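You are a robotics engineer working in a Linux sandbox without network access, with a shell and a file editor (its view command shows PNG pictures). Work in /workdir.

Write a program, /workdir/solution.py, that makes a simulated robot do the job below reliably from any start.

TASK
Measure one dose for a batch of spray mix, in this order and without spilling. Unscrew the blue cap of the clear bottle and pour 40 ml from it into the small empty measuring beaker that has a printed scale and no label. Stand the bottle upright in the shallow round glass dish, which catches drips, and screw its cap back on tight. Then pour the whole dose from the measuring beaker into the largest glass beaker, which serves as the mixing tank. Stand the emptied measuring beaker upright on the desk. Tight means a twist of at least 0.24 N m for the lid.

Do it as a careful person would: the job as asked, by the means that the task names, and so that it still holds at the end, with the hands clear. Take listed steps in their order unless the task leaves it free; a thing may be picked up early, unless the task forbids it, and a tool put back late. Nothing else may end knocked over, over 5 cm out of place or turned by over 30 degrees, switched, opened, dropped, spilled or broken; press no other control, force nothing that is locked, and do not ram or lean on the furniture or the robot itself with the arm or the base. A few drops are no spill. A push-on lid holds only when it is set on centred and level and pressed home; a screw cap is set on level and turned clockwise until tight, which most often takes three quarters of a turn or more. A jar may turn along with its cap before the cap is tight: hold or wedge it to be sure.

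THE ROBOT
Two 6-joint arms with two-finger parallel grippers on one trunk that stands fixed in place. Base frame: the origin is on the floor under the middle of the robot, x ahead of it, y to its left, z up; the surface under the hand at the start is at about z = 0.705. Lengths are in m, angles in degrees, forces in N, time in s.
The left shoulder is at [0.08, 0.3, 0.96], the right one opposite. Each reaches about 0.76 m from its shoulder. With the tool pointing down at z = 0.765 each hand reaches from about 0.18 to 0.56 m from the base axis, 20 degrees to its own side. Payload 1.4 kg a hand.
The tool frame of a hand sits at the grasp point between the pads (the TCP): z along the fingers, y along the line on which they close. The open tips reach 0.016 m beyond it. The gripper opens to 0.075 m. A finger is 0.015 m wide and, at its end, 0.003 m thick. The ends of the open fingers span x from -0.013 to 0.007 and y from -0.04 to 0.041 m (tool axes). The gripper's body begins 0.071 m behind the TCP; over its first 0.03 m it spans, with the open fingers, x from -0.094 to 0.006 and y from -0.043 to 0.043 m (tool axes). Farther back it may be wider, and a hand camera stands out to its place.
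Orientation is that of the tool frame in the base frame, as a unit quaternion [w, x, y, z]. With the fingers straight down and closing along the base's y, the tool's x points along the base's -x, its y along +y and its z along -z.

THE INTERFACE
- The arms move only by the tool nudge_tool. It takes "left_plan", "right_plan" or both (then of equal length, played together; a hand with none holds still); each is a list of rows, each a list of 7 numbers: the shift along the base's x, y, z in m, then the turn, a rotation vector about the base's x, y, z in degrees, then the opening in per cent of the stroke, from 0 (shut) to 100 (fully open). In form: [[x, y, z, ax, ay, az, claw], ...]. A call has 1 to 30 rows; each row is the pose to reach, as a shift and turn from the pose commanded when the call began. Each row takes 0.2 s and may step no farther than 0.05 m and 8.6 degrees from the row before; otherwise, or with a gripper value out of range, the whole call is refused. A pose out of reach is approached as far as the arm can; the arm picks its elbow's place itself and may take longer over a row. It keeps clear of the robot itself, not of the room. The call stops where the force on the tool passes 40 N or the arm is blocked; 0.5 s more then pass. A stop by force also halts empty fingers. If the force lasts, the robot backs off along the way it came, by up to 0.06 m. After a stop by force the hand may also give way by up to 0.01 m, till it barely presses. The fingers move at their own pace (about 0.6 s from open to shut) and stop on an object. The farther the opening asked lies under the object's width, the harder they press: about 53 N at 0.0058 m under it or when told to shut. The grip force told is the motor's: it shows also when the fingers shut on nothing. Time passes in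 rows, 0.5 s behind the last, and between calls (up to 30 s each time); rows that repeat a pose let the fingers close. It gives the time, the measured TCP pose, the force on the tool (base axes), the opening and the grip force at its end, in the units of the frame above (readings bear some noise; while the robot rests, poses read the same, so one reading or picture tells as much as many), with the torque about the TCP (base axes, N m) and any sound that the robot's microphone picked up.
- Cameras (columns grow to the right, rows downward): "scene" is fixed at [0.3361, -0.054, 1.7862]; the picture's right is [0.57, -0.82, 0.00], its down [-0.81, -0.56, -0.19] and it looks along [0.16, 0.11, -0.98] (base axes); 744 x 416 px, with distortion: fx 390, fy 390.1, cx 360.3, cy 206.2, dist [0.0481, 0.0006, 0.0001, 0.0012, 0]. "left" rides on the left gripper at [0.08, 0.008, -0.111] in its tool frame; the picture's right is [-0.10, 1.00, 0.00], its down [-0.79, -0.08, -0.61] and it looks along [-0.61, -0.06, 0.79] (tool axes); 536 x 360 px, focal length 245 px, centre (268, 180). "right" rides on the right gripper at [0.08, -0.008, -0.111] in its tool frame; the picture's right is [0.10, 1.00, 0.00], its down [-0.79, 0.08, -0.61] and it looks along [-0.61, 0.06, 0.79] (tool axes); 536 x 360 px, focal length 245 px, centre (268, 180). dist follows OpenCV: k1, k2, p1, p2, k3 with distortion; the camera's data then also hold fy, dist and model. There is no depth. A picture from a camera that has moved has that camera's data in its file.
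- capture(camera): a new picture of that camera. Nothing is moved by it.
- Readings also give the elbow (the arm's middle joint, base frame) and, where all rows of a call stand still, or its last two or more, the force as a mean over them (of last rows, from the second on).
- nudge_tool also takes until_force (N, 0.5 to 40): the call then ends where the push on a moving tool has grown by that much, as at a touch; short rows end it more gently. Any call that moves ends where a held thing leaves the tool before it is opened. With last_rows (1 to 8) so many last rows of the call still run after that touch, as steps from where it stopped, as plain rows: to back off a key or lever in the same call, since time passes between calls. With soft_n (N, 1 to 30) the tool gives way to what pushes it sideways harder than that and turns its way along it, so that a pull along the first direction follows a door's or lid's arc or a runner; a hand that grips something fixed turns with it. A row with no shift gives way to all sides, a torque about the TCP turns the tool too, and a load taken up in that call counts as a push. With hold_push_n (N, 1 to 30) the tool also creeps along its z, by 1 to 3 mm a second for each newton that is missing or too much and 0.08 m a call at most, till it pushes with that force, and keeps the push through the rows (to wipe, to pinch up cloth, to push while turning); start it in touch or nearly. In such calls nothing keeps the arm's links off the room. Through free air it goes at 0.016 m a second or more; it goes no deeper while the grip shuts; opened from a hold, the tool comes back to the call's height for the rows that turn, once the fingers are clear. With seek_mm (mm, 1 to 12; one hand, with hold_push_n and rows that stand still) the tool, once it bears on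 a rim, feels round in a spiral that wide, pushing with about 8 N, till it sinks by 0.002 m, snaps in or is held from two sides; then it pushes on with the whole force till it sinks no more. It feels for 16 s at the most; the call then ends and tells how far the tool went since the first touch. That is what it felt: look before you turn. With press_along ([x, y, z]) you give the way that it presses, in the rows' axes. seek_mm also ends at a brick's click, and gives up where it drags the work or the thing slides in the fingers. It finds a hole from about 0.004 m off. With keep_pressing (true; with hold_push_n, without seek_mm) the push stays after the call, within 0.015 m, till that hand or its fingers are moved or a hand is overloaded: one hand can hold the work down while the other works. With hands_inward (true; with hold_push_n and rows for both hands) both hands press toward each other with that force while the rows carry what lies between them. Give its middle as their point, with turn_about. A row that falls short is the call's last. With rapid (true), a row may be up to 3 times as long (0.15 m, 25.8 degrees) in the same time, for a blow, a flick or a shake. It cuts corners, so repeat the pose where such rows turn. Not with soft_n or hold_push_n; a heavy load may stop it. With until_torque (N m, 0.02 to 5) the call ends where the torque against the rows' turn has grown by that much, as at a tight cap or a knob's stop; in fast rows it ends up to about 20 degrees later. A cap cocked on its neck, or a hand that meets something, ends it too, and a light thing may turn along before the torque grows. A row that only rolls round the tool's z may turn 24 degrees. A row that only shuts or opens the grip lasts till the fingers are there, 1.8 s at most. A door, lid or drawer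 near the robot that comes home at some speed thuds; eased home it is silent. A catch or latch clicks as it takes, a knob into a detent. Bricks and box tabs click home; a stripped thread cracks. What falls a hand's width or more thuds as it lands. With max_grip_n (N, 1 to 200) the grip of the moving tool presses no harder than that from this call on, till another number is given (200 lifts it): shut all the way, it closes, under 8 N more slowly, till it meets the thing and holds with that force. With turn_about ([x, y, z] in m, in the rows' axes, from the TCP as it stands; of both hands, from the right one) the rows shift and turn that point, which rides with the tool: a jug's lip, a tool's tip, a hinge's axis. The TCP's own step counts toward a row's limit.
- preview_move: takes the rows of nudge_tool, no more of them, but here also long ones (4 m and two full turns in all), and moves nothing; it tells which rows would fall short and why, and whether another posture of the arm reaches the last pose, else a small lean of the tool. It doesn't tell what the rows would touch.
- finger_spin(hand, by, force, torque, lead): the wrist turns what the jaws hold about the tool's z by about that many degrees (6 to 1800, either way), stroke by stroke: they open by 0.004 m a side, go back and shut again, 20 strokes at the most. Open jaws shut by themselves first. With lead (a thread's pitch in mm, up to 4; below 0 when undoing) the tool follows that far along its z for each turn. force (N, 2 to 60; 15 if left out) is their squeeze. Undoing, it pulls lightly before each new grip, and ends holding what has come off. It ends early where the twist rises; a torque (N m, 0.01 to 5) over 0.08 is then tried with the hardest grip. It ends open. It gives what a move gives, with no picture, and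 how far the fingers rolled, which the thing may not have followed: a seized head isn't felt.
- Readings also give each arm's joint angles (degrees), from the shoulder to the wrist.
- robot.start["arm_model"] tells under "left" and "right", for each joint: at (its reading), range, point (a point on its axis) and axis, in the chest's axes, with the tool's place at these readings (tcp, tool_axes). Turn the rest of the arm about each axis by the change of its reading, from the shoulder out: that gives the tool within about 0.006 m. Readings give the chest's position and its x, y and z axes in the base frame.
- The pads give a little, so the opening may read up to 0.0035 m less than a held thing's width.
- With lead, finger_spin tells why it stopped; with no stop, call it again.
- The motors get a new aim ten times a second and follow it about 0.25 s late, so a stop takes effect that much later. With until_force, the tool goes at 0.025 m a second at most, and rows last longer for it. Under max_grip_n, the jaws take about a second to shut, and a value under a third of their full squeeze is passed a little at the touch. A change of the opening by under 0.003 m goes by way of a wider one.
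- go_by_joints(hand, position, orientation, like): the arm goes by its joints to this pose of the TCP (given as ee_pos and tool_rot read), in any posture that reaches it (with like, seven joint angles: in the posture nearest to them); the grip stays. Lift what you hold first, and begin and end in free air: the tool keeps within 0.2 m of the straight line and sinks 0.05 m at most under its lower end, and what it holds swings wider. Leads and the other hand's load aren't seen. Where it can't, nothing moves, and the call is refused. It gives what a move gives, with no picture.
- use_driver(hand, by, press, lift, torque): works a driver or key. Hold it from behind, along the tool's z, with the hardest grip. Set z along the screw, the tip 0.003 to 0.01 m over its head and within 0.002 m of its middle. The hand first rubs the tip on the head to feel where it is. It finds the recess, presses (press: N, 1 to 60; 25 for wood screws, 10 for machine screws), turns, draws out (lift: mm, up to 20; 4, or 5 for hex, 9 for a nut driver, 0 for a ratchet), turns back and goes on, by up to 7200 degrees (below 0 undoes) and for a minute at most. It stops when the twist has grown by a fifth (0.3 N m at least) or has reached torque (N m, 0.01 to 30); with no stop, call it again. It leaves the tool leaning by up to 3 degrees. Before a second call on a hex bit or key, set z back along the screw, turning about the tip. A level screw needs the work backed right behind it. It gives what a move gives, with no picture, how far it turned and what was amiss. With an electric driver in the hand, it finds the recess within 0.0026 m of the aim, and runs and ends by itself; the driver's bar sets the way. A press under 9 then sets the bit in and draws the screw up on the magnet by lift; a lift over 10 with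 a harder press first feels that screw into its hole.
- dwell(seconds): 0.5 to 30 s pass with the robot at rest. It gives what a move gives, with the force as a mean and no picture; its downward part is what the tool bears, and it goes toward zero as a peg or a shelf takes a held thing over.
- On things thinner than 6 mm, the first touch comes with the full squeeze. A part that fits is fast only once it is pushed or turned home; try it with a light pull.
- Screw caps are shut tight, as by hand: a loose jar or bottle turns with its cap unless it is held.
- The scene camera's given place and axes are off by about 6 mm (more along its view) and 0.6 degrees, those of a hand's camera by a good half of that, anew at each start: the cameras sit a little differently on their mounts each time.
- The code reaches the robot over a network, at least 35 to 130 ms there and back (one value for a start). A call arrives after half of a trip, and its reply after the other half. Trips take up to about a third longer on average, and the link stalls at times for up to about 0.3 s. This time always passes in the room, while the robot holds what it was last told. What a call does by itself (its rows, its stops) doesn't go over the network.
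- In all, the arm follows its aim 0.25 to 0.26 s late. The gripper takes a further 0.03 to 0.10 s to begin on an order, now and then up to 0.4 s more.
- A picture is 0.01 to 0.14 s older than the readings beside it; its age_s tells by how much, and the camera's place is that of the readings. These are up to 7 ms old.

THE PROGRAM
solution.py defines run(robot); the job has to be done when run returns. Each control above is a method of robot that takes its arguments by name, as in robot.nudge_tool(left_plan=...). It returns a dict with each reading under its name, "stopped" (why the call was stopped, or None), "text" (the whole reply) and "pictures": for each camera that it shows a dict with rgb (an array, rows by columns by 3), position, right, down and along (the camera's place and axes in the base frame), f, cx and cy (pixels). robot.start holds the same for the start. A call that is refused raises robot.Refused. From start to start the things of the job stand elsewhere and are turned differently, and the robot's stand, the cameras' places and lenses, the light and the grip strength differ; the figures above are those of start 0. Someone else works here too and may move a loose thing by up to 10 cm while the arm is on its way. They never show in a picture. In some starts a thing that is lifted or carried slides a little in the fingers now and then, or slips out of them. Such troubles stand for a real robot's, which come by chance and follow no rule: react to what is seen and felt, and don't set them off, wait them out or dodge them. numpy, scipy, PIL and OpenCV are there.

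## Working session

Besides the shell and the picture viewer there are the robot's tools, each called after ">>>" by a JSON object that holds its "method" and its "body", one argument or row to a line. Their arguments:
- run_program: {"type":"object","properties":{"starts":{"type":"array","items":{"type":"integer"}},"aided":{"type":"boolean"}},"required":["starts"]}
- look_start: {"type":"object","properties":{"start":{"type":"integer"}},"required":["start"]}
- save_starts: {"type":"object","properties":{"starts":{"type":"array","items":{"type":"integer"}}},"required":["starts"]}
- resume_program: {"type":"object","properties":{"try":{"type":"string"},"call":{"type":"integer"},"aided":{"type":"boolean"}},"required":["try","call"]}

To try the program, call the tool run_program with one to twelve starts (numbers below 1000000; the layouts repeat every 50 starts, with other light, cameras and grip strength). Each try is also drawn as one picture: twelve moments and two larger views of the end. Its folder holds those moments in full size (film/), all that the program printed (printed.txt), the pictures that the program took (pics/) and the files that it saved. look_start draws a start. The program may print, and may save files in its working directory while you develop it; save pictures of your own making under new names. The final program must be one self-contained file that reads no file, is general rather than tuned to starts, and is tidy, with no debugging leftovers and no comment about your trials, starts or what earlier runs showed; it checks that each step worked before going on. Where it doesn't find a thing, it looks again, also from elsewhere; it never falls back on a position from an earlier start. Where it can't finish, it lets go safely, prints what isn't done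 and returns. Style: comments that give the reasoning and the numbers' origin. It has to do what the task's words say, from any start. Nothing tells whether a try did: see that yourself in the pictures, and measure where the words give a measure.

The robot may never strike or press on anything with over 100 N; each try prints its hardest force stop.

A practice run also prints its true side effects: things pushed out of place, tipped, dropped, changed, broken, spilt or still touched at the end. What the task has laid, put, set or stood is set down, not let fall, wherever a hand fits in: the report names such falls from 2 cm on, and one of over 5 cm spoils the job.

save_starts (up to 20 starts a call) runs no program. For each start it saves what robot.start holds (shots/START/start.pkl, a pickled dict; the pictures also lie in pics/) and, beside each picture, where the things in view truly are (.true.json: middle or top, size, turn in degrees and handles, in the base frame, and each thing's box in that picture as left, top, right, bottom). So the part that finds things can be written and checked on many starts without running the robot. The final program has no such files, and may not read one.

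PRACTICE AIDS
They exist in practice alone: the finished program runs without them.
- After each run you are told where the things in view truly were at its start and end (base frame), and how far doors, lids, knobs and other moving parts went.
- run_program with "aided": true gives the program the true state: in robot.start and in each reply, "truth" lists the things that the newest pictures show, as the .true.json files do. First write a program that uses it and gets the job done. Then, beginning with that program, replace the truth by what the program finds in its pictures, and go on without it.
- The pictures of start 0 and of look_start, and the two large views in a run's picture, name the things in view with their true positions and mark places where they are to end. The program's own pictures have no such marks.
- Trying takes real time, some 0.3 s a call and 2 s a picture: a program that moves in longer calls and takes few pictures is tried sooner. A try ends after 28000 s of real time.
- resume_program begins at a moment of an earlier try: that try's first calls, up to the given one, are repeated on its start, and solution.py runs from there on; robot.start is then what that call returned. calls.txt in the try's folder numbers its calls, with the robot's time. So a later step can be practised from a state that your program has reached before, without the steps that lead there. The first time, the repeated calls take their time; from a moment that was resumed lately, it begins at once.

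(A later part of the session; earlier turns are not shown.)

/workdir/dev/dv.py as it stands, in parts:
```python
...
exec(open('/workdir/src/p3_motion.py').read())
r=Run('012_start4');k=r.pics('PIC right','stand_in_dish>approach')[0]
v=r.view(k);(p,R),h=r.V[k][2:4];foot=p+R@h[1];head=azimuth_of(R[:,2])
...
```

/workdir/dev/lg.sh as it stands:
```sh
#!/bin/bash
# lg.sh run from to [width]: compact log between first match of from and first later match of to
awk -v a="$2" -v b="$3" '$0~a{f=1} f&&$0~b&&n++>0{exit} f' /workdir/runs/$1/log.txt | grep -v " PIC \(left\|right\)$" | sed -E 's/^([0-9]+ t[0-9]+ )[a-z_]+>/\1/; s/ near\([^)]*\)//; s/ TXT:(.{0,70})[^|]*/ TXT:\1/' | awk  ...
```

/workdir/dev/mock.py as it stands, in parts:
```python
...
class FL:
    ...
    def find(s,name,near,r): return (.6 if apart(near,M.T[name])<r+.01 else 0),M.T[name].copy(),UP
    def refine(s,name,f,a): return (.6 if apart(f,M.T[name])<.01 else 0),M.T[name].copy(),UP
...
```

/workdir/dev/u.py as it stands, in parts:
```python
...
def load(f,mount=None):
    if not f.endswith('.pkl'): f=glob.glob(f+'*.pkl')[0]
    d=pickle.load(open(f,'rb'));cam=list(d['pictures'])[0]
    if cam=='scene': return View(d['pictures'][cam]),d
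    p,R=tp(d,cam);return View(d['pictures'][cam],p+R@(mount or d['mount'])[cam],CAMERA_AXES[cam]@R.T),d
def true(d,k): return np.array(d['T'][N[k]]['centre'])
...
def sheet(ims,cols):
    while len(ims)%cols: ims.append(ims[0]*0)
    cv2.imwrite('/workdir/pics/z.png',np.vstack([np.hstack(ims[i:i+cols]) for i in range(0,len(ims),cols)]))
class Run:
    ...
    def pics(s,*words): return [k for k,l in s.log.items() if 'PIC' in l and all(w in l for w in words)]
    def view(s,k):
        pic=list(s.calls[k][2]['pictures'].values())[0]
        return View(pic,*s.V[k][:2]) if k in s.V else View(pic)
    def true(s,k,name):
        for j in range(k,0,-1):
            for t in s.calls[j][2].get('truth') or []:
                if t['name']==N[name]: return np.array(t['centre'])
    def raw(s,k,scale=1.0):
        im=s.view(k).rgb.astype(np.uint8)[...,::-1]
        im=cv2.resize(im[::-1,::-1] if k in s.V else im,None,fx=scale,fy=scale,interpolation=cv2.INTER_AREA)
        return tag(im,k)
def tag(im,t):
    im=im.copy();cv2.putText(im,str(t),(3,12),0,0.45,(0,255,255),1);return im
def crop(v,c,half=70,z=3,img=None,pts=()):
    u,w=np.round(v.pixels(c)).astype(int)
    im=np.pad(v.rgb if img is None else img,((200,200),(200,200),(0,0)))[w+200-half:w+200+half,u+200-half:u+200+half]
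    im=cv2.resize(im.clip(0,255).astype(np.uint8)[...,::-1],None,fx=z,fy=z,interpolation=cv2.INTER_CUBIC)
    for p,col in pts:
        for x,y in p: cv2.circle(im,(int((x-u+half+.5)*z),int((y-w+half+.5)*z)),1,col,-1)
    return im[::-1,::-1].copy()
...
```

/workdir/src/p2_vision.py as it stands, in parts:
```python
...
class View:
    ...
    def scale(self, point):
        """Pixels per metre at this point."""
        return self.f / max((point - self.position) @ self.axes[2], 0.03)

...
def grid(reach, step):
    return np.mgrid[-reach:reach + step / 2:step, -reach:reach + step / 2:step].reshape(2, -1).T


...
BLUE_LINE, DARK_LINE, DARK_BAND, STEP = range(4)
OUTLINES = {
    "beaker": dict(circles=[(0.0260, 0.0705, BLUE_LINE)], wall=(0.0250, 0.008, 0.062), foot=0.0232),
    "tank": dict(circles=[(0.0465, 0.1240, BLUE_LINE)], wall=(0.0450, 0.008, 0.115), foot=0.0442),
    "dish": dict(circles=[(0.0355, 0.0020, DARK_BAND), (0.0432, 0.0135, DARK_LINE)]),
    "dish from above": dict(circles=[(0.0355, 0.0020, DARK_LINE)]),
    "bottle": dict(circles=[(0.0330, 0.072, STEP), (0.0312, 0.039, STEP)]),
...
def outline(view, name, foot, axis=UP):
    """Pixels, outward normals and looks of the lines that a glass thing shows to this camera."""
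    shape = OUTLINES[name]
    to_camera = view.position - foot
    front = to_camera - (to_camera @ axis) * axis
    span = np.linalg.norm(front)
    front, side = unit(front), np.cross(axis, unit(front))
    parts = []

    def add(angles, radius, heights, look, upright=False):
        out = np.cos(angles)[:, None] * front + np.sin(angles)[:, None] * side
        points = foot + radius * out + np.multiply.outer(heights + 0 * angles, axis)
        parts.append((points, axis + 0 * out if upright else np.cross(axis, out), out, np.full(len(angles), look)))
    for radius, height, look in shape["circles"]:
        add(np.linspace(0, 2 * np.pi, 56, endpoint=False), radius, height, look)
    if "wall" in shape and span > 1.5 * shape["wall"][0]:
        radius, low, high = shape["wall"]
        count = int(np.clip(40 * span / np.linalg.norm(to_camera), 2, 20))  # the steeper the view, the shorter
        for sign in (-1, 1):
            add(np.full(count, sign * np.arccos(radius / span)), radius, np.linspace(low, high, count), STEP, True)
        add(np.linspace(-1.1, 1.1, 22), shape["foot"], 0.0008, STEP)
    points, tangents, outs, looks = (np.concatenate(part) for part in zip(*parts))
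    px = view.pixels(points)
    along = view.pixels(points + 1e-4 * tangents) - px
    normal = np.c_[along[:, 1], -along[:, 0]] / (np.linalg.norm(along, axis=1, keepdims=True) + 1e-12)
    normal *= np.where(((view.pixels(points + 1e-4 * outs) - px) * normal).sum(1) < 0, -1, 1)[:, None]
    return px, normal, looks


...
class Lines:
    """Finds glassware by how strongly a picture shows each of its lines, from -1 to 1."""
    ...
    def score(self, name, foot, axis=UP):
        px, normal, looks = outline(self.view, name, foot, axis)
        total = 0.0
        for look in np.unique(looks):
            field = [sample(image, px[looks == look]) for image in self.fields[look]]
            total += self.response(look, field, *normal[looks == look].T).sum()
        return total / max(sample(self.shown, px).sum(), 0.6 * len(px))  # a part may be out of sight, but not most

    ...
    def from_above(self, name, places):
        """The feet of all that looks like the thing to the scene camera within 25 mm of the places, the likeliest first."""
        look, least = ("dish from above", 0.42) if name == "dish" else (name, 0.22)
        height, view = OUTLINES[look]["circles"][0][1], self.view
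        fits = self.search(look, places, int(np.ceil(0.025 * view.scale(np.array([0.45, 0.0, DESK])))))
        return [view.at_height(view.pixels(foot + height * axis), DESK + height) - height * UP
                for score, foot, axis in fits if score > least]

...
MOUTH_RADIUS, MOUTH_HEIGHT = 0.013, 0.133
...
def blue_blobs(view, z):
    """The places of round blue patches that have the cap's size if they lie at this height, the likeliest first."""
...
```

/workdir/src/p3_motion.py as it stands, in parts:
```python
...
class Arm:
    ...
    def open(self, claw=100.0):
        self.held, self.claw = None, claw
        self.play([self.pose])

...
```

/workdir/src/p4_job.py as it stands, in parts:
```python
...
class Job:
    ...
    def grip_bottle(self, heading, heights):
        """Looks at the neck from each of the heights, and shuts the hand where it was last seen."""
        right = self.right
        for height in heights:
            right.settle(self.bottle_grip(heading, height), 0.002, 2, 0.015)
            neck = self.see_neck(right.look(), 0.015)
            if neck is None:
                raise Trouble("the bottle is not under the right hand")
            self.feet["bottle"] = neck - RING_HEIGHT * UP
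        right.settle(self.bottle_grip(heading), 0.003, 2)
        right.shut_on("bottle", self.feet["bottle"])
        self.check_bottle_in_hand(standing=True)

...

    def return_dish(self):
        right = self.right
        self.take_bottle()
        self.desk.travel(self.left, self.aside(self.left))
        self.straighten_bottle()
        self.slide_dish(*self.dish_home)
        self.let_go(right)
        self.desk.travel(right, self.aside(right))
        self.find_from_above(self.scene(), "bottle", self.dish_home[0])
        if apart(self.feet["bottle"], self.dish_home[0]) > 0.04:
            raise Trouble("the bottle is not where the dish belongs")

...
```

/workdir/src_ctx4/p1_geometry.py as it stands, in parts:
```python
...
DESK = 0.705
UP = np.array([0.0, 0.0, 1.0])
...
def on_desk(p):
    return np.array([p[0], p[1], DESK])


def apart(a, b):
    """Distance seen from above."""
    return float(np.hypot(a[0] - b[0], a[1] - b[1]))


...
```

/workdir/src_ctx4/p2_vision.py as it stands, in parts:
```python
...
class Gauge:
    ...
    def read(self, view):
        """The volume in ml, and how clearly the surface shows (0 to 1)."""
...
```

```bash
cd /workdir; for s in 8 16; do echo "=== $s"; dev/lg.sh 013_start$s stand_in_dish "recap>straighten" 250 | head -32; done
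```

```text
=== 8

117 t152 approach>travel R20 d(-185,-335,0) r(4,4,-29) c0 ->(298,-338,824) F(1,-2,-6) M(1,-2,-4) o64.7  |B(295,-334,818) t3 y42
118 t153 approach>wait R3 d(0,0,0) r(0,0,0) c0 ->(298,-338,824) F(2,-1,-5) M(4,0,-3) o64.7  {find dish r0.03 -> 0.60 (455.1,-337.0,708.6) axis(-1,-0)} {fit_ring -> (294.2,-341.8,875.1)}
121 t156 travel R9 d(159,4,-20) r(-0,2,-1) c0 ->(454,-334,805) F(-3,1,0) M(-4,3,1) o64.7  |B(454,-332,797) t1 y37
122 t157 settle R1 d(3,0,-1) r(1,-1,1) c0 ->(458,-335,803) F(-2,2,-0) M(-5,8,-3) o64.7  |B(458,-334,794) t1 y38 {find dish r0.02 -> 0.31 (450.9,-327.5,713.5) axis(4,-4)}
124 t158 travel R1 d(-5,11,6) r(0,-0,0) c0 ->(452,-324,801) F(2,-4,-6) M(-13,6,2) o64.7  |B(452,-322,792) t1 y38
125 t159 settle R1 d(1,-0,8) r(-1,-1,-0) c0 ->(453,-325,809) F(2,-3,-5) M(-8,0,2) o64.7  |B(453,-323,800) t1 y38 {find dish r0.02 -> 0.41 (450.4,-328.3,716.0) axis(-1,-5)}
127 t160 settle R1 d(-1,-0,-3) r(-0,0,-0) c0 ->(452,-324,809) F(1,-3,-3) M(3,-3,7) o64.7 
128 t161 settle R1 d(1,-2,-2) r(-0,0,0) c0 ->(452,-325,809) F(-1,1,-2) M(4,2,0) o64.7 
129 t162 put_down>lower_to_touch>settle R2 d(0,0,-13) r(0,0,0) c0 ->(453,-326,800) F(-2,1,-1) M(5,3,0) o64.7  |B(453,-323,792) t1 y38
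130 t163 put_down>lower_to_touch>settle R1 d(-1,1,-5) r(0,0,0) c0 ->(453,-325,796) F(-2,2,-0) M(4,-1,2) o64.7  |B(453,-323,787) t1 y38
131 t163 put_down>lower_to_touch R1 d(-0,0,-6) r(0,0,0) c0 ->(453,-325,790) F(-4,1,1) M(1,1,2) o64.7  |B(453,-323,782) t1 y38
132 t164 put_down>lower_to_touch R1 d(-1,0,-6) r(0,0,-0) c0 ->(452,-325,784) F(-1,2,-1) M(-13,7,-1) o64.7  |B(453,-323,776) t1 y38
133 t165 put_down>lower_to_touch R1 d(0,0,-6) r(0,0,0) c0 ->(454,-325,784) F(-3,2,3) M(-11,17,1) o64.7  |B(455,-323,776) t1 y38
134 t166 put_down>lower_to_touch R1 d(-2,1,-6) r(-1,-0,-0) c0 ->(455,-325,784) F(-1,1,5) M(-18,26,-4) o64.7  {plan_station (420,-140) 116 -109}
135 t169 slide_dish R8 d(-11,64,15) r(-1,1,17) c0 ->(441,-262,789) F(-1,0,-2) M(10,-2,-3) o64.7  |B(440,-261,781) t2 y56 |D(442,-271,712) t0 y-119
136 t171 slide_dish R8 d(-9,64,5) r(1,1,18) c0 ->(434,-198,794) F(-4,1,-1) M(10,-3,-5) o64.7  |B(432,-198,787) t1 y75 |D(438,-239,712) t0 y-114
137 t174 slide_dish R8 d(-15,62,5) r(-0,1,18) c0 ->(420,-136,798) F(-6,1,-0) M(5,-3,-7) o64.7  |B(418,-137,791) t1 y93
138 t174 slide_dish R1 d(-1,-0,4) r(-0,0,0) c0 ->(419,-137,801) F(-1,0,-0) M(-6,9,-1) o64.7  |B(417,-138,794) t0 y94
139 t175 straighten_bottle>relax R1 d(5,-0,9) r(2,-1,1) c0 ->(422,-137,807) F(-4,-0,-1) M(-4,0,4) o64.7  |B(420,-138,800) t1 y95

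=== 16

115 t152 approach>travel R16 d(-188,-268,-5) r(5,3,-12) c0 ->(371,-287,827) F(4,-2,-7) M(-5,0,0) o63.2  |B(375,-283,825) t4 y90
116 t154 approach>wait R3 d(0,0,0) r(0,0,0) c0 ->(371,-287,827) F(3,-2,-4) M(-7,5,1) o63.2  {find dish r0.03 -> 0.63 (519.0,-244.9,701.0) axis(0,1)} {fit_ring -> (369.2,-292.8,874.4)}
119 t156 travel R9 d(149,45,-27) r(-3,2,-2) c0 ->(519,-243,804) F(-6,2,-0) M(9,-4,2) o63.3  |B(521,-244,793) t0 y87
120 t157 settle R1 d(1,1,-4) r(-1,0,1) c0 ->(520,-242,800) F(-6,4,1) M(8,-1,1) o63.3  |B(523,-244,789) t1 y88 {find dish r0.02 -> 0.27 (522.7,-236.4,713.4) axis(-2,-7)}
122 t158 travel R1 d(3,9,13) r(0,-0,0) c0 ->(518,-232,801) F(-2,1,-3) M(14,-6,-2) o63.3  |B(521,-234,788) t2 y88
123 t159 settle R1 d(5,-2,12) r(-0,-1,-0) c0 ->(523,-233,811) F(-1,1,-5) M(6,-2,-6) o63.3  |B(526,-235,799) t1 y89 {find dish r0.02 -> 0.36 (522.3,-238.2,711.6) axis(2,-4)}
125 t160 settle R1 d(-0,-2,-6) r(0,-0,-0) c0 ->(526,-235,811) F(2,-1,-4) M(8,2,0) o63.3  |B(529,-236,799) t1 y88
126 t161 settle R1 d(-3,-0,-5) r(0,1,0) c0 ->(522,-234,806) F(2,-1,-3) M(10,5,0) o63.3  |B(524,-235,795) t1 y88
127 t162 put_down>lower_to_touch>settle R1 d(0,0,-12) r(0,0,0) c0 ->(524,-235,802) F(-6,3,0) M(8,-6,-6) o63.3  |B(526,-235,791) t1 y88
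128 t163 put_down>lower_to_touch>settle R1 d(-1,0,-7) r(0,1,-0) c0 ->(522,-235,795) F(-2,0,1) M(8,4,0) o63.3  |B(525,-235,784) t1 y88
129 t164 put_down>lower_to_touch R1 d(-0,1,-6) r(0,0,0) c0 ->(521,-235,788) F(-6,4,2) M(6,-2,0) o63.3  |B(524,-235,777) t1 y89
130 t164 put_down>lower_to_touch R1 d(1,0,-6) r(0,-0,-0) c0 ->(524,-235,787) F(0,0,-2) M(-4,7,0) o63.3  |B(526,-235,776) t1 y89
131 t165 put_down>lower_to_touch R1 d(-1,1,-6) r(-0,0,-0) c0 ->(525,-233,786) F(1,-1,1) M(-5,10,7) o63.3  |B(528,-235,776) t1 y88 {plan_station (440,-120) 117 -106}
132 t168 slide_dish R7 d(-28,39,15) r(-1,1,14) c0 ->(494,-197,793) F(-6,2,-2) M(-2,-8,4) o63.3  |B(498,-200,783) t1 y102 |D(503,-209,712) t0 y112
133 t169 slide_dish R6 d(-26,41,6) r(1,-0,15) c0 ->(469,-155,799) F(-6,1,-0) M(9,-2,-4) o63.3  |B(475,-159,791) t0 y118 |D(502,-207,712) t0 y112
134 t171 slide_dish R6 d(-31,38,6) r(-0,0,15) c0 ->(439,-118,804) F(-7,1,-0) M(9,-4,-7) o63.3  |B(446,-122,797) t0 y133
135 t172 slide_dish R1 d(-1,0,5) r(-0,0,-0) c0 ->(438,-117,805) F(4,-1,-3) M(6,-3,-3) o63.3 
136 t173 straighten_bottle>relax R1 d(5,-0,7) r(2,-1,1) c0 ->(443,-118,816) F(3,-0,-2) M(-10,6,5) o63.3  |B(451,-122,808) t2 y134
```

```bash
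cd /workdir; for s in 1 7 11 13 14 19; do echo "== $s: $(grep -m1 -o '|D([0-9,-]*)' runs/013_start$s/log.txt) $(grep 'find dish' runs/013_start$s/log.txt | sed -E 's/near\([^)]*\) //; s/ +find dish//' | tr '\n' ';' | cut -c1-400)"; done
```

```text
== 1: |D(470,-347,712)  r0.03 -> 0.63 (479.2,-348.4,707.5) axis(-2,2); r0.02 -> 0.24 (476.0,-348.6,708.9) axis(3,-1); r0.03 -> 0.62 (475.8,-348.4,710.2) axis(0,2); r0.02 -> 0.30 (475.5,-350.2,703.1) axis(3,7);
== 7: |D(423,-320,712)  r0.03 -> 0.62 (418.9,-322.5,703.2) axis(0,1); r0.02 -> 0.34 (421.5,-320.2,706.5) axis(-2,-2);
== 11: |D(507,-299,712)  r0.03 -> 0.64 (495.9,-297.8,705.7) axis(2,-1); r0.02 -> 0.34 (502.0,-295.8,705.7) axis(5,-5);
== 13: |D(515,-172,712)  r0.03 -> 0.58 (507.3,-174.0,705.7) axis(0,-2); r0.02 -> 0.36 (506.3,-173.0,714.8) axis(3,-6);
== 14: |D(382,-191,712)  r0.03 -> 0.61 (382.5,-197.0,705.5) axis(1,1); r0.02 -> 0.31 (382.5,-192.6,713.0) axis(6,-6);
== 19: |D(538,-360,712)  r0.03 -> 0.57 (541.0,-346.7,705.3) axis(0,-0); r0.02 -> 0.37 (544.9,-352.8,705.0) axis(-6,0);
```

```bash
cd /workdir/dev; cat > d3.py <<'E'
from u import *
ims=[];ims2=[]
for s in (1,7,11,13,14,19,8,16):
    r=Run('013_start%d'%s);out=[]
    ks=r.pics('recap>straighten_bottle','check_bottle','PIC right')[:1]+r.pics('return_dish>straighten_bottle','check_bottle','PIC right')[:1]
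    for k in ks:
        v=r.view(k);(p,R),h=r.V[k][2:4];foot=p+R@h[1]
        sc,f,ax=Lines(v).refine('dish',foot-.004*UP,UP);s2,f2,_=Lines(v).find('dish',foot-.004*UP,.01)
        out.append('%.2f %s / %.2f %s true%s'%(sc,((f-foot)*1000).round(),s2,((f2-foot)*1000).round(),((r.true(k,'dish')-r.true(k,'bottle'))[:2]*1000).round()))
    ims.append(tag(crop(v,foot,75,2),s))
    k=r.pics('return_dish','PIC scene')[-1];v=r.view(k);ims2.append(tag(crop(v,r.true(k,'bottle'),37,4)[:296,:296],s))
    print(s,' | '.join(out))
sheet([i[:296,:296] for i in ims]+ims2,4)
E
python d3.py 2>&1 | tail -12
```

```text
1 0.08 [ -0.   3. -15.] / 0.16 [ 1. 54. 11.] true[ 7. -1.] | 0.06 [-1.  1. -8.] / 0.16 [ 8. -8. -7.] true[ 4. -5.]
7 0.07 [ -3.   3. -18.] / 0.19 [-12.  54.  11.] true[ 1. -7.] | 0.06 [ 1. -1.  3.] / 0.19 [  1.  -8. -17.] true[-2. -7.]
11 0.10 [  3.   1. -21.] / 0.21 [ 3. -6. -7.] true[ 5. -5.] | 0.07 [ 3. -1. -3.] / 0.22 [ 0. -4. -7.] true[ 2. -4.]
13 0.08 [ -2.   3. -12.] / 0.17 [-7. 54.  9.] true[ 6. -2.] | 0.05 [-1.  1. -9.] / 0.18 [-4.  9. -3.] true[ 4. -2.]
14 0.04 [-0. -1. -1.] / 0.16 [-2. 14. -9.] true[ 3. -6.] | 0.08 [ -2.   1. -10.] / 0.21 [ 4. -6. -3.] true[ 4. -3.]
19 0.08 [-4.  5. -8.] / 0.23 [-5. 11. -1.] true[ 4. -6.] | 0.04 [-2.  3. -9.] / 0.19 [ 0. -6.  7.] true[-2. -7.]
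8 -0.03 [-2. -0. -6.] / 0.22 [-17.  62.  -1.] true[  16. -102.] | 0.03 [ -3.   1. -16.] / 0.20 [-2. 10. -4.] true[   7. -113.]
16 0.07 [ -2.   4. -17.] / 0.22 [-4.  9. -0.] true[ 60. -86.] | 0.07 [  3.  10. -19.] / 0.16 [-4.  9. -2.] true[ 64. -94.]
```

View /workdir/pics/z.png

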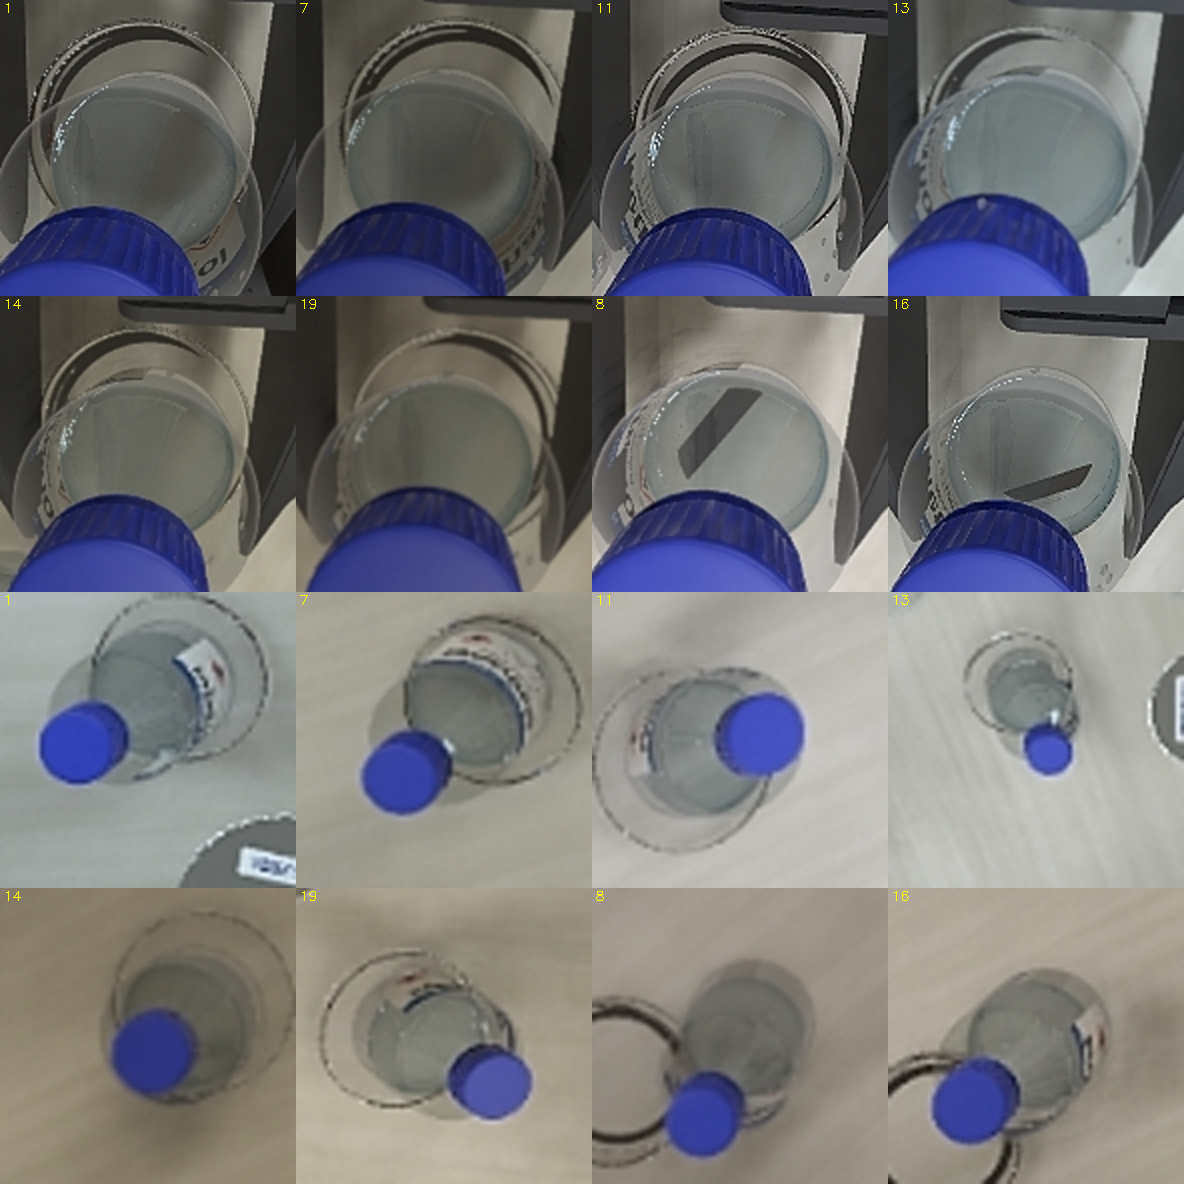

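```bash
cd /workdir; python - <<'E'
V='src/p2_vision.py';s=open(V).read()
s=s.replace("""        add(np.linspace(0, 2 * np.pi, 56, endpoint=False), radius, height, look)
""","""        add(np.radians(shape.get("arc", 180)) * np.linspace(-1, 1, 56, endpoint=False), radius, height, look)
""")
open(V,'w').write(s)
E
cd dev; cat > d4.py <<'E'
from u import *
R13=['013_start%d'%s for s in (1,7,11,13,14,19,8,16)];R12=['012_start%d'%s for s in (2,4,5,6,9,10,18)]
H=[];S=[];ims=[]
for n in R13+R12:
    r=Run(n)
    def item(k):
        v=r.view(k);(p,R),h=r.V[k][2:4];foot=p+R@h[1]
        return n,v,foot,r.true(k,'dish')-r.true(k,'bottle')
    H.append(item(r.pics('stand_in_dish PIC right')[0]))
    S+=[item(k) for k in r.pics('recap>straighten_bottle','check_bottle','PIC right')[:1]+r.pics('return_dish>straighten_bottle','check_bottle','PIC right')[:1]]
    if len(ims)<8: ims.append(tag(crop(H[-1][1],H[-1][2]-.02*UP,75,2),n[4:]))
    S.append(item(r.pics('pour_dose>check_bottle')[0]))
pickle.dump((H,S),open('d4.pk','wb'));sheet(ims,4)
def best(L,name,foot,reach):
    c=[(L.score(name,foot+[x,y,0]),x,y) for x,y in grid(reach,.001) if np.hypot(x,y)<=reach]
    return max(c)
for arc in (50,75):
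  OUTLINES['x']=dict(circles=[(0.0432,0.0135,DARK_LINE)],arc=arc)
  res=[(best(Lines(v),'x',foot-.004*UP,.013)[0],np.linalg.norm(d[:2])<.015) for n,v,foot,d in S]
  print(arc,'in',sorted(round(100*a) for a,b in res if b),'out',sorted(round(100*a) for a,b in res if not b))
E
python d4.py 2>&1 | tail -12
```

```text
50 in [23, 25, 26, 27, 28, 28, 29, 29, 30, 32, 32, 34, 35, 35, 38, 40, 40, 41, 42, 43, 44, 45, 46, 47, 48, 54] out [12, 12, 13, 14, 14, 15, 15, 15, 15, 16, 16, 16, 17, 17, 18, 20, 20, 21, 24]
75 in [22, 24, 25, 25, 25, 26, 27, 29, 29, 30, 30, 31, 31, 32, 32, 32, 32, 33, 33, 33, 34, 34, 34, 36, 39, 40] out [10, 10, 10, 11, 12, 12, 12, 12, 13, 13, 13, 14, 15, 15, 16, 17, 17, 18, 18]
```

View /workdir/pics/z.png

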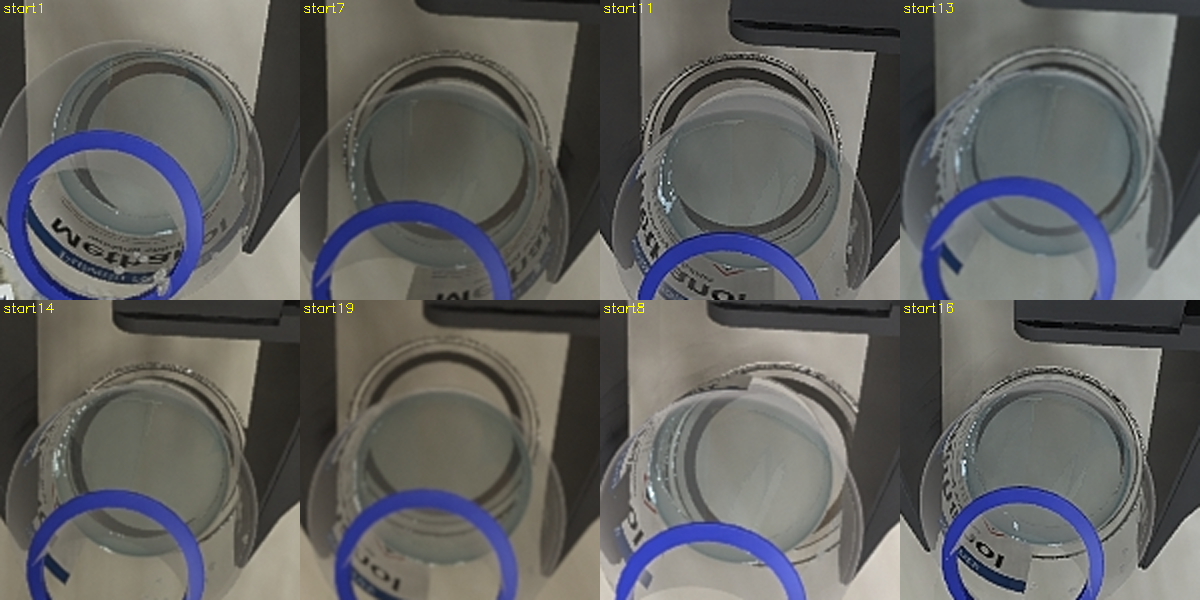

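```bash
cd /workdir/dev; cat > d5.py <<'E'
from u import *
H,S=pickle.load(open('d4.pk','rb'))
def best(L,name,foot,reach):
    c=[(L.score(name,foot+[x,y,0]),x,y) for x,y in grid(reach,.0013) if np.hypot(x,y)<=reach]
    return max(c)
LL=[(Lines(v),foot,np.linalg.norm(d[:2])<.015,n) for n,v,foot,d in S]
O=(0.0432,0.0135,DARK_LINE)
for name,cs,arc in (('o+i',[O,(0.0355,0.002,DARK_BAND)],60),('o+i37',[O,(0.037,0.002,DARK_BAND)],60),('i',[(0.0355,0.002,DARK_BAND)],60),('oB',[(0.0432,0.0135,DARK_BAND)],60),('o',[O],65)):
  OUTLINES['x']=dict(circles=cs,arc=arc)
  res=[(best(L,'x',foot-.004*UP,.013)[0],i) for L,foot,i,n in LL]
  print(name,'in',sorted(round(100*a) for a,b in res if b)[:12],'out',sorted(round(100*a) for a,b in res if not b)[-8:])
E
python d5.py 2>&1 | tail -12
```

```text
o+i in [16, 17, 17, 17, 19, 19, 19, 21, 23, 24, 26, 27] out [20, 20, 20, 21, 21, 24, 24, 28]
o+i37 in [15, 16, 16, 19, 19, 19, 20, 20, 20, 24, 26, 29] out [19, 19, 20, 21, 21, 22, 24, 24]
i in [30, 34, 34, 36, 36, 38, 38, 44, 44, 48, 49, 52] out [38, 40, 41, 42, 42, 49, 52, 53]
oB in [27, 29, 36, 36, 36, 38, 39, 40, 41, 41, 41, 42] out [21, 21, 21, 21, 22, 29, 31, 41]
o in [20, 21, 25, 25, 27, 27, 28, 28, 29, 30, 31, 31] out [14, 15, 15, 15, 15, 16, 16, 27]
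```

```bash
cd /workdir/dev; cat > d6.py <<'E'
from u import *
R13=['013_start%d'%s for s in (1,7,11,13,14,19,8,16)];R12=['012_start%d'%s for s in (2,4,5,6,9,10,18)]
OUTLINES['x']=dict(circles=[(0.0432,0.0135,DARK_LINE)]);OUTLINES['y']=dict(circles=[(0.0432,0.0135,DARK_BAND)])
def best(L,name,foot,reach):
    return max((L.score(name,foot+[x,y,0]),x,y) for x,y in grid(reach,.001) if np.hypot(x,y)<=reach)
for n in R13+R12:
    r=Run(n);o=[]
    for k in (r.pics('return_dish','PIC scene')[-1],r.pics('survey','PIC scene')[0]):
        v=r.view(k);t=r.true(k,'bottle');foot=on_desk(min(blue_blobs(v,DESK+MOUTH_HEIGHT+.003),key=lambda b:apart(b,t)));L=Lines(v)
        a=best(L,'x',foot,.013);b=best(L,'y',foot,.013)
        o.append('%.2f (%.0f,%.0f) %.2f'%(a[0],a[1]*1e3,a[2]*1e3,b[0]))
        if len(o)==1: o.append('true%s'%((r.true(k,'dish')-t)[:2]*1000).round());fa=L.from_above('dish',[foot+[x,y,0] for x,y in grid(.12,.04)]);o.append('empty at %s'%([round(1000*apart(f,foot)) for f in fa[:2]]))
    print(n,v.rgb.shape[:2],'%.0f px/m'%v.scale(foot),' | '.join(o))
E
python d6.py 2>&1 | tail -16
```

```text
013_start1 (416, 744) 489 px/m 0.33 (-3,5) 0.44 | true[-3.  6.] | empty at [] | 0.09 (11,0) 0.11
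013_start7 (416, 744) 497 px/m 0.42 (7,-1) 0.53 | true[6. 1.] | empty at [] | 0.06 (-6,-11) 0.09
013_start11 (416, 744) 501 px/m 0.21 (-3,5) 0.26 | true[-3.  7.] | empty at [] | 0.08 (-12,4) 0.08
013_start13 (416, 744) 287 px/m 0.25 (-4,3) 0.24 | true[-4.  4.] | empty at [] | 0.02 (1,5) -0.05
013_start14 (416, 744) 511 px/m 0.21 (-3,6) 0.25 | true[-3.  5.] | empty at [] | 0.05 (12,-3) 0.02
013_start19 (416, 744) 441 px/m 0.29 (-3,3) 0.36 | true[-2.  6.] | empty at [] | 0.07 (4,-12) 0.05
013_start8 (416, 744) 476 px/m 0.07 (-4,-1) 0.08 | true[-24. -77.] | empty at [85, 85] | 0.08 (-4,-11) 0.04
013_start16 (416, 744) 493 px/m 0.06 (-8,-10) 0.07 | true[ 24. -74.] | empty at [81, 82] | 0.08 (-7,-10) 0.08
012_start2 (416, 744) 365 px/m 0.22 (-5,2) 0.27 | true[-6.  3.] | empty at [] | 0.03 (-5,-12) -0.01
012_start4 (416, 744) 503 px/m 0.29 (-5,3) 0.39 | true[-5.  5.] | empty at [] | 0.07 (-5,-12) 0.08
012_start5 (416, 744) 448 px/m 0.31 (-1,6) 0.41 | true[-2.  6.] | empty at [] | 0.05 (2,-12) -0.01
012_start6 (416, 744) 300 px/m 0.19 (-2,7) 0.24 | true[-2.  7.] | empty at [] | 0.05 (-13,0) 0.06
012_start9 (416, 744) 377 px/m 0.25 (-2,1) 0.33 | true[-6.  2.] | empty at [] | 0.01 (1,8) -0.03
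012_start10 (416, 744) 505 px/m 0.25 (-5,0) 0.33 | true[-7.  1.] | empty at [] | 0.05 (-8,-10) 0.05
012_start18 (416, 744) 304 px/m 0.18 (-3,4) 0.17 | true[-3.  7.] | empty at [] | 0.11 (-5,-12) 0.06
```

```bash
cd /workdir; python - <<'E'
V='src/p2_vision.py';s=open(V).read()
s=s.replace("""        add(np.radians(shape.get("arc", 180)) * np.linspace(-1, 1, 56, endpoint=False), radius, height, look)
""","""        add(np.linspace(0, 2 * np.pi, 56, endpoint=False), radius, height, look)
""")
open(V,'w').write(s)
E
for s in 1 7 8 11 13 14 16 19; do echo "== $s $(grep -m1 -o '|T([0-9,-]*)' runs/013_start$s/log.txt) $(grep -E "find tank" runs/013_start$s/log.txt | sed -E 's/near\([^)]*\) //; s/ +find tank//' | tr '\n' ';' | cut -c1-330)"; done
cd dev; python - <<'E'
from u import *
ims=[]
r=Run('013_start1');ims+=[r.raw(k,.75) for k in r.pics('empty_beaker PIC left')[:1]+r.pics('empty_beaker>approach PIC left')[:1]]
r=Run('013_start7');ims+=[r.raw(k,.75) for k in r.pics('empty_beaker PIC left')[:1]+r.pics('stand_beaker PIC left')[:1]]
sheet(ims,2)
E
```

```text
== 1 |T(434,245,768)  r0.03 -> 0.61 (434.0,210.5,696.7) axis(-0,8); r0.02 -> 0.31 (452.0,253.0,686.7) axis(-2,2); r0.03 -> 0.61 (434.1,208.3,694.6) axis(-1,8); r0.02 -> 0.28 (440.1,222.8,709.6) axis(-5,0); r0.03 -> 0.62 (432.4,209.0,694.5) axis(-0,8); r0.02 -> 0.27 (438.4,224.4,708.2) axis(-4,-1);
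== 7 |T(512,293,768)  r0.03 -> 0.46 (507.1,291.2,700.0) axis(2,-1); r0.02 -> 0.43 (507.3,293.9,700.9) axis(2,-1);
== 8 |T(353,240,768)  r0.03 -> 0.61 (347.2,257.4,713.3) axis(2,-3); r0.02 -> 0.46 (349.1,257.2,703.1) axis(2,-3);
== 11 |T(429,184,768)  r0.03 -> 0.60 (437.3,199.3,708.9) axis(0,-2); r0.02 -> 0.46 (429.9,199.6,703.0) axis(1,-3);
== 13 |T(435,221,768)  r0.03 -> 0.65 (440.2,211.3,705.1) axis(-1,2); r0.02 -> 0.43 (440.5,212.0,709.4) axis(-1,2);
== 14 |T(325,169,768)  r0.03 -> 0.61 (329.3,168.4,708.8) axis(-0,0); r0.02 -> 0.48 (325.6,165.8,707.8) axis(0,0);
== 16 |T(561,191,768)  r0.03 -> 0.52 (563.8,187.8,707.5) axis(-0,0); r0.02 -> 0.42 (564.7,192.8,706.9) axis(-0,-1);
== 19 |T(475,288,768)  r0.03 -> 0.63 (473.7,307.0,712.6) axis(1,-3); r0.02 -> 0.38 (469.0,304.3,703.9) axis(3,-3);
```

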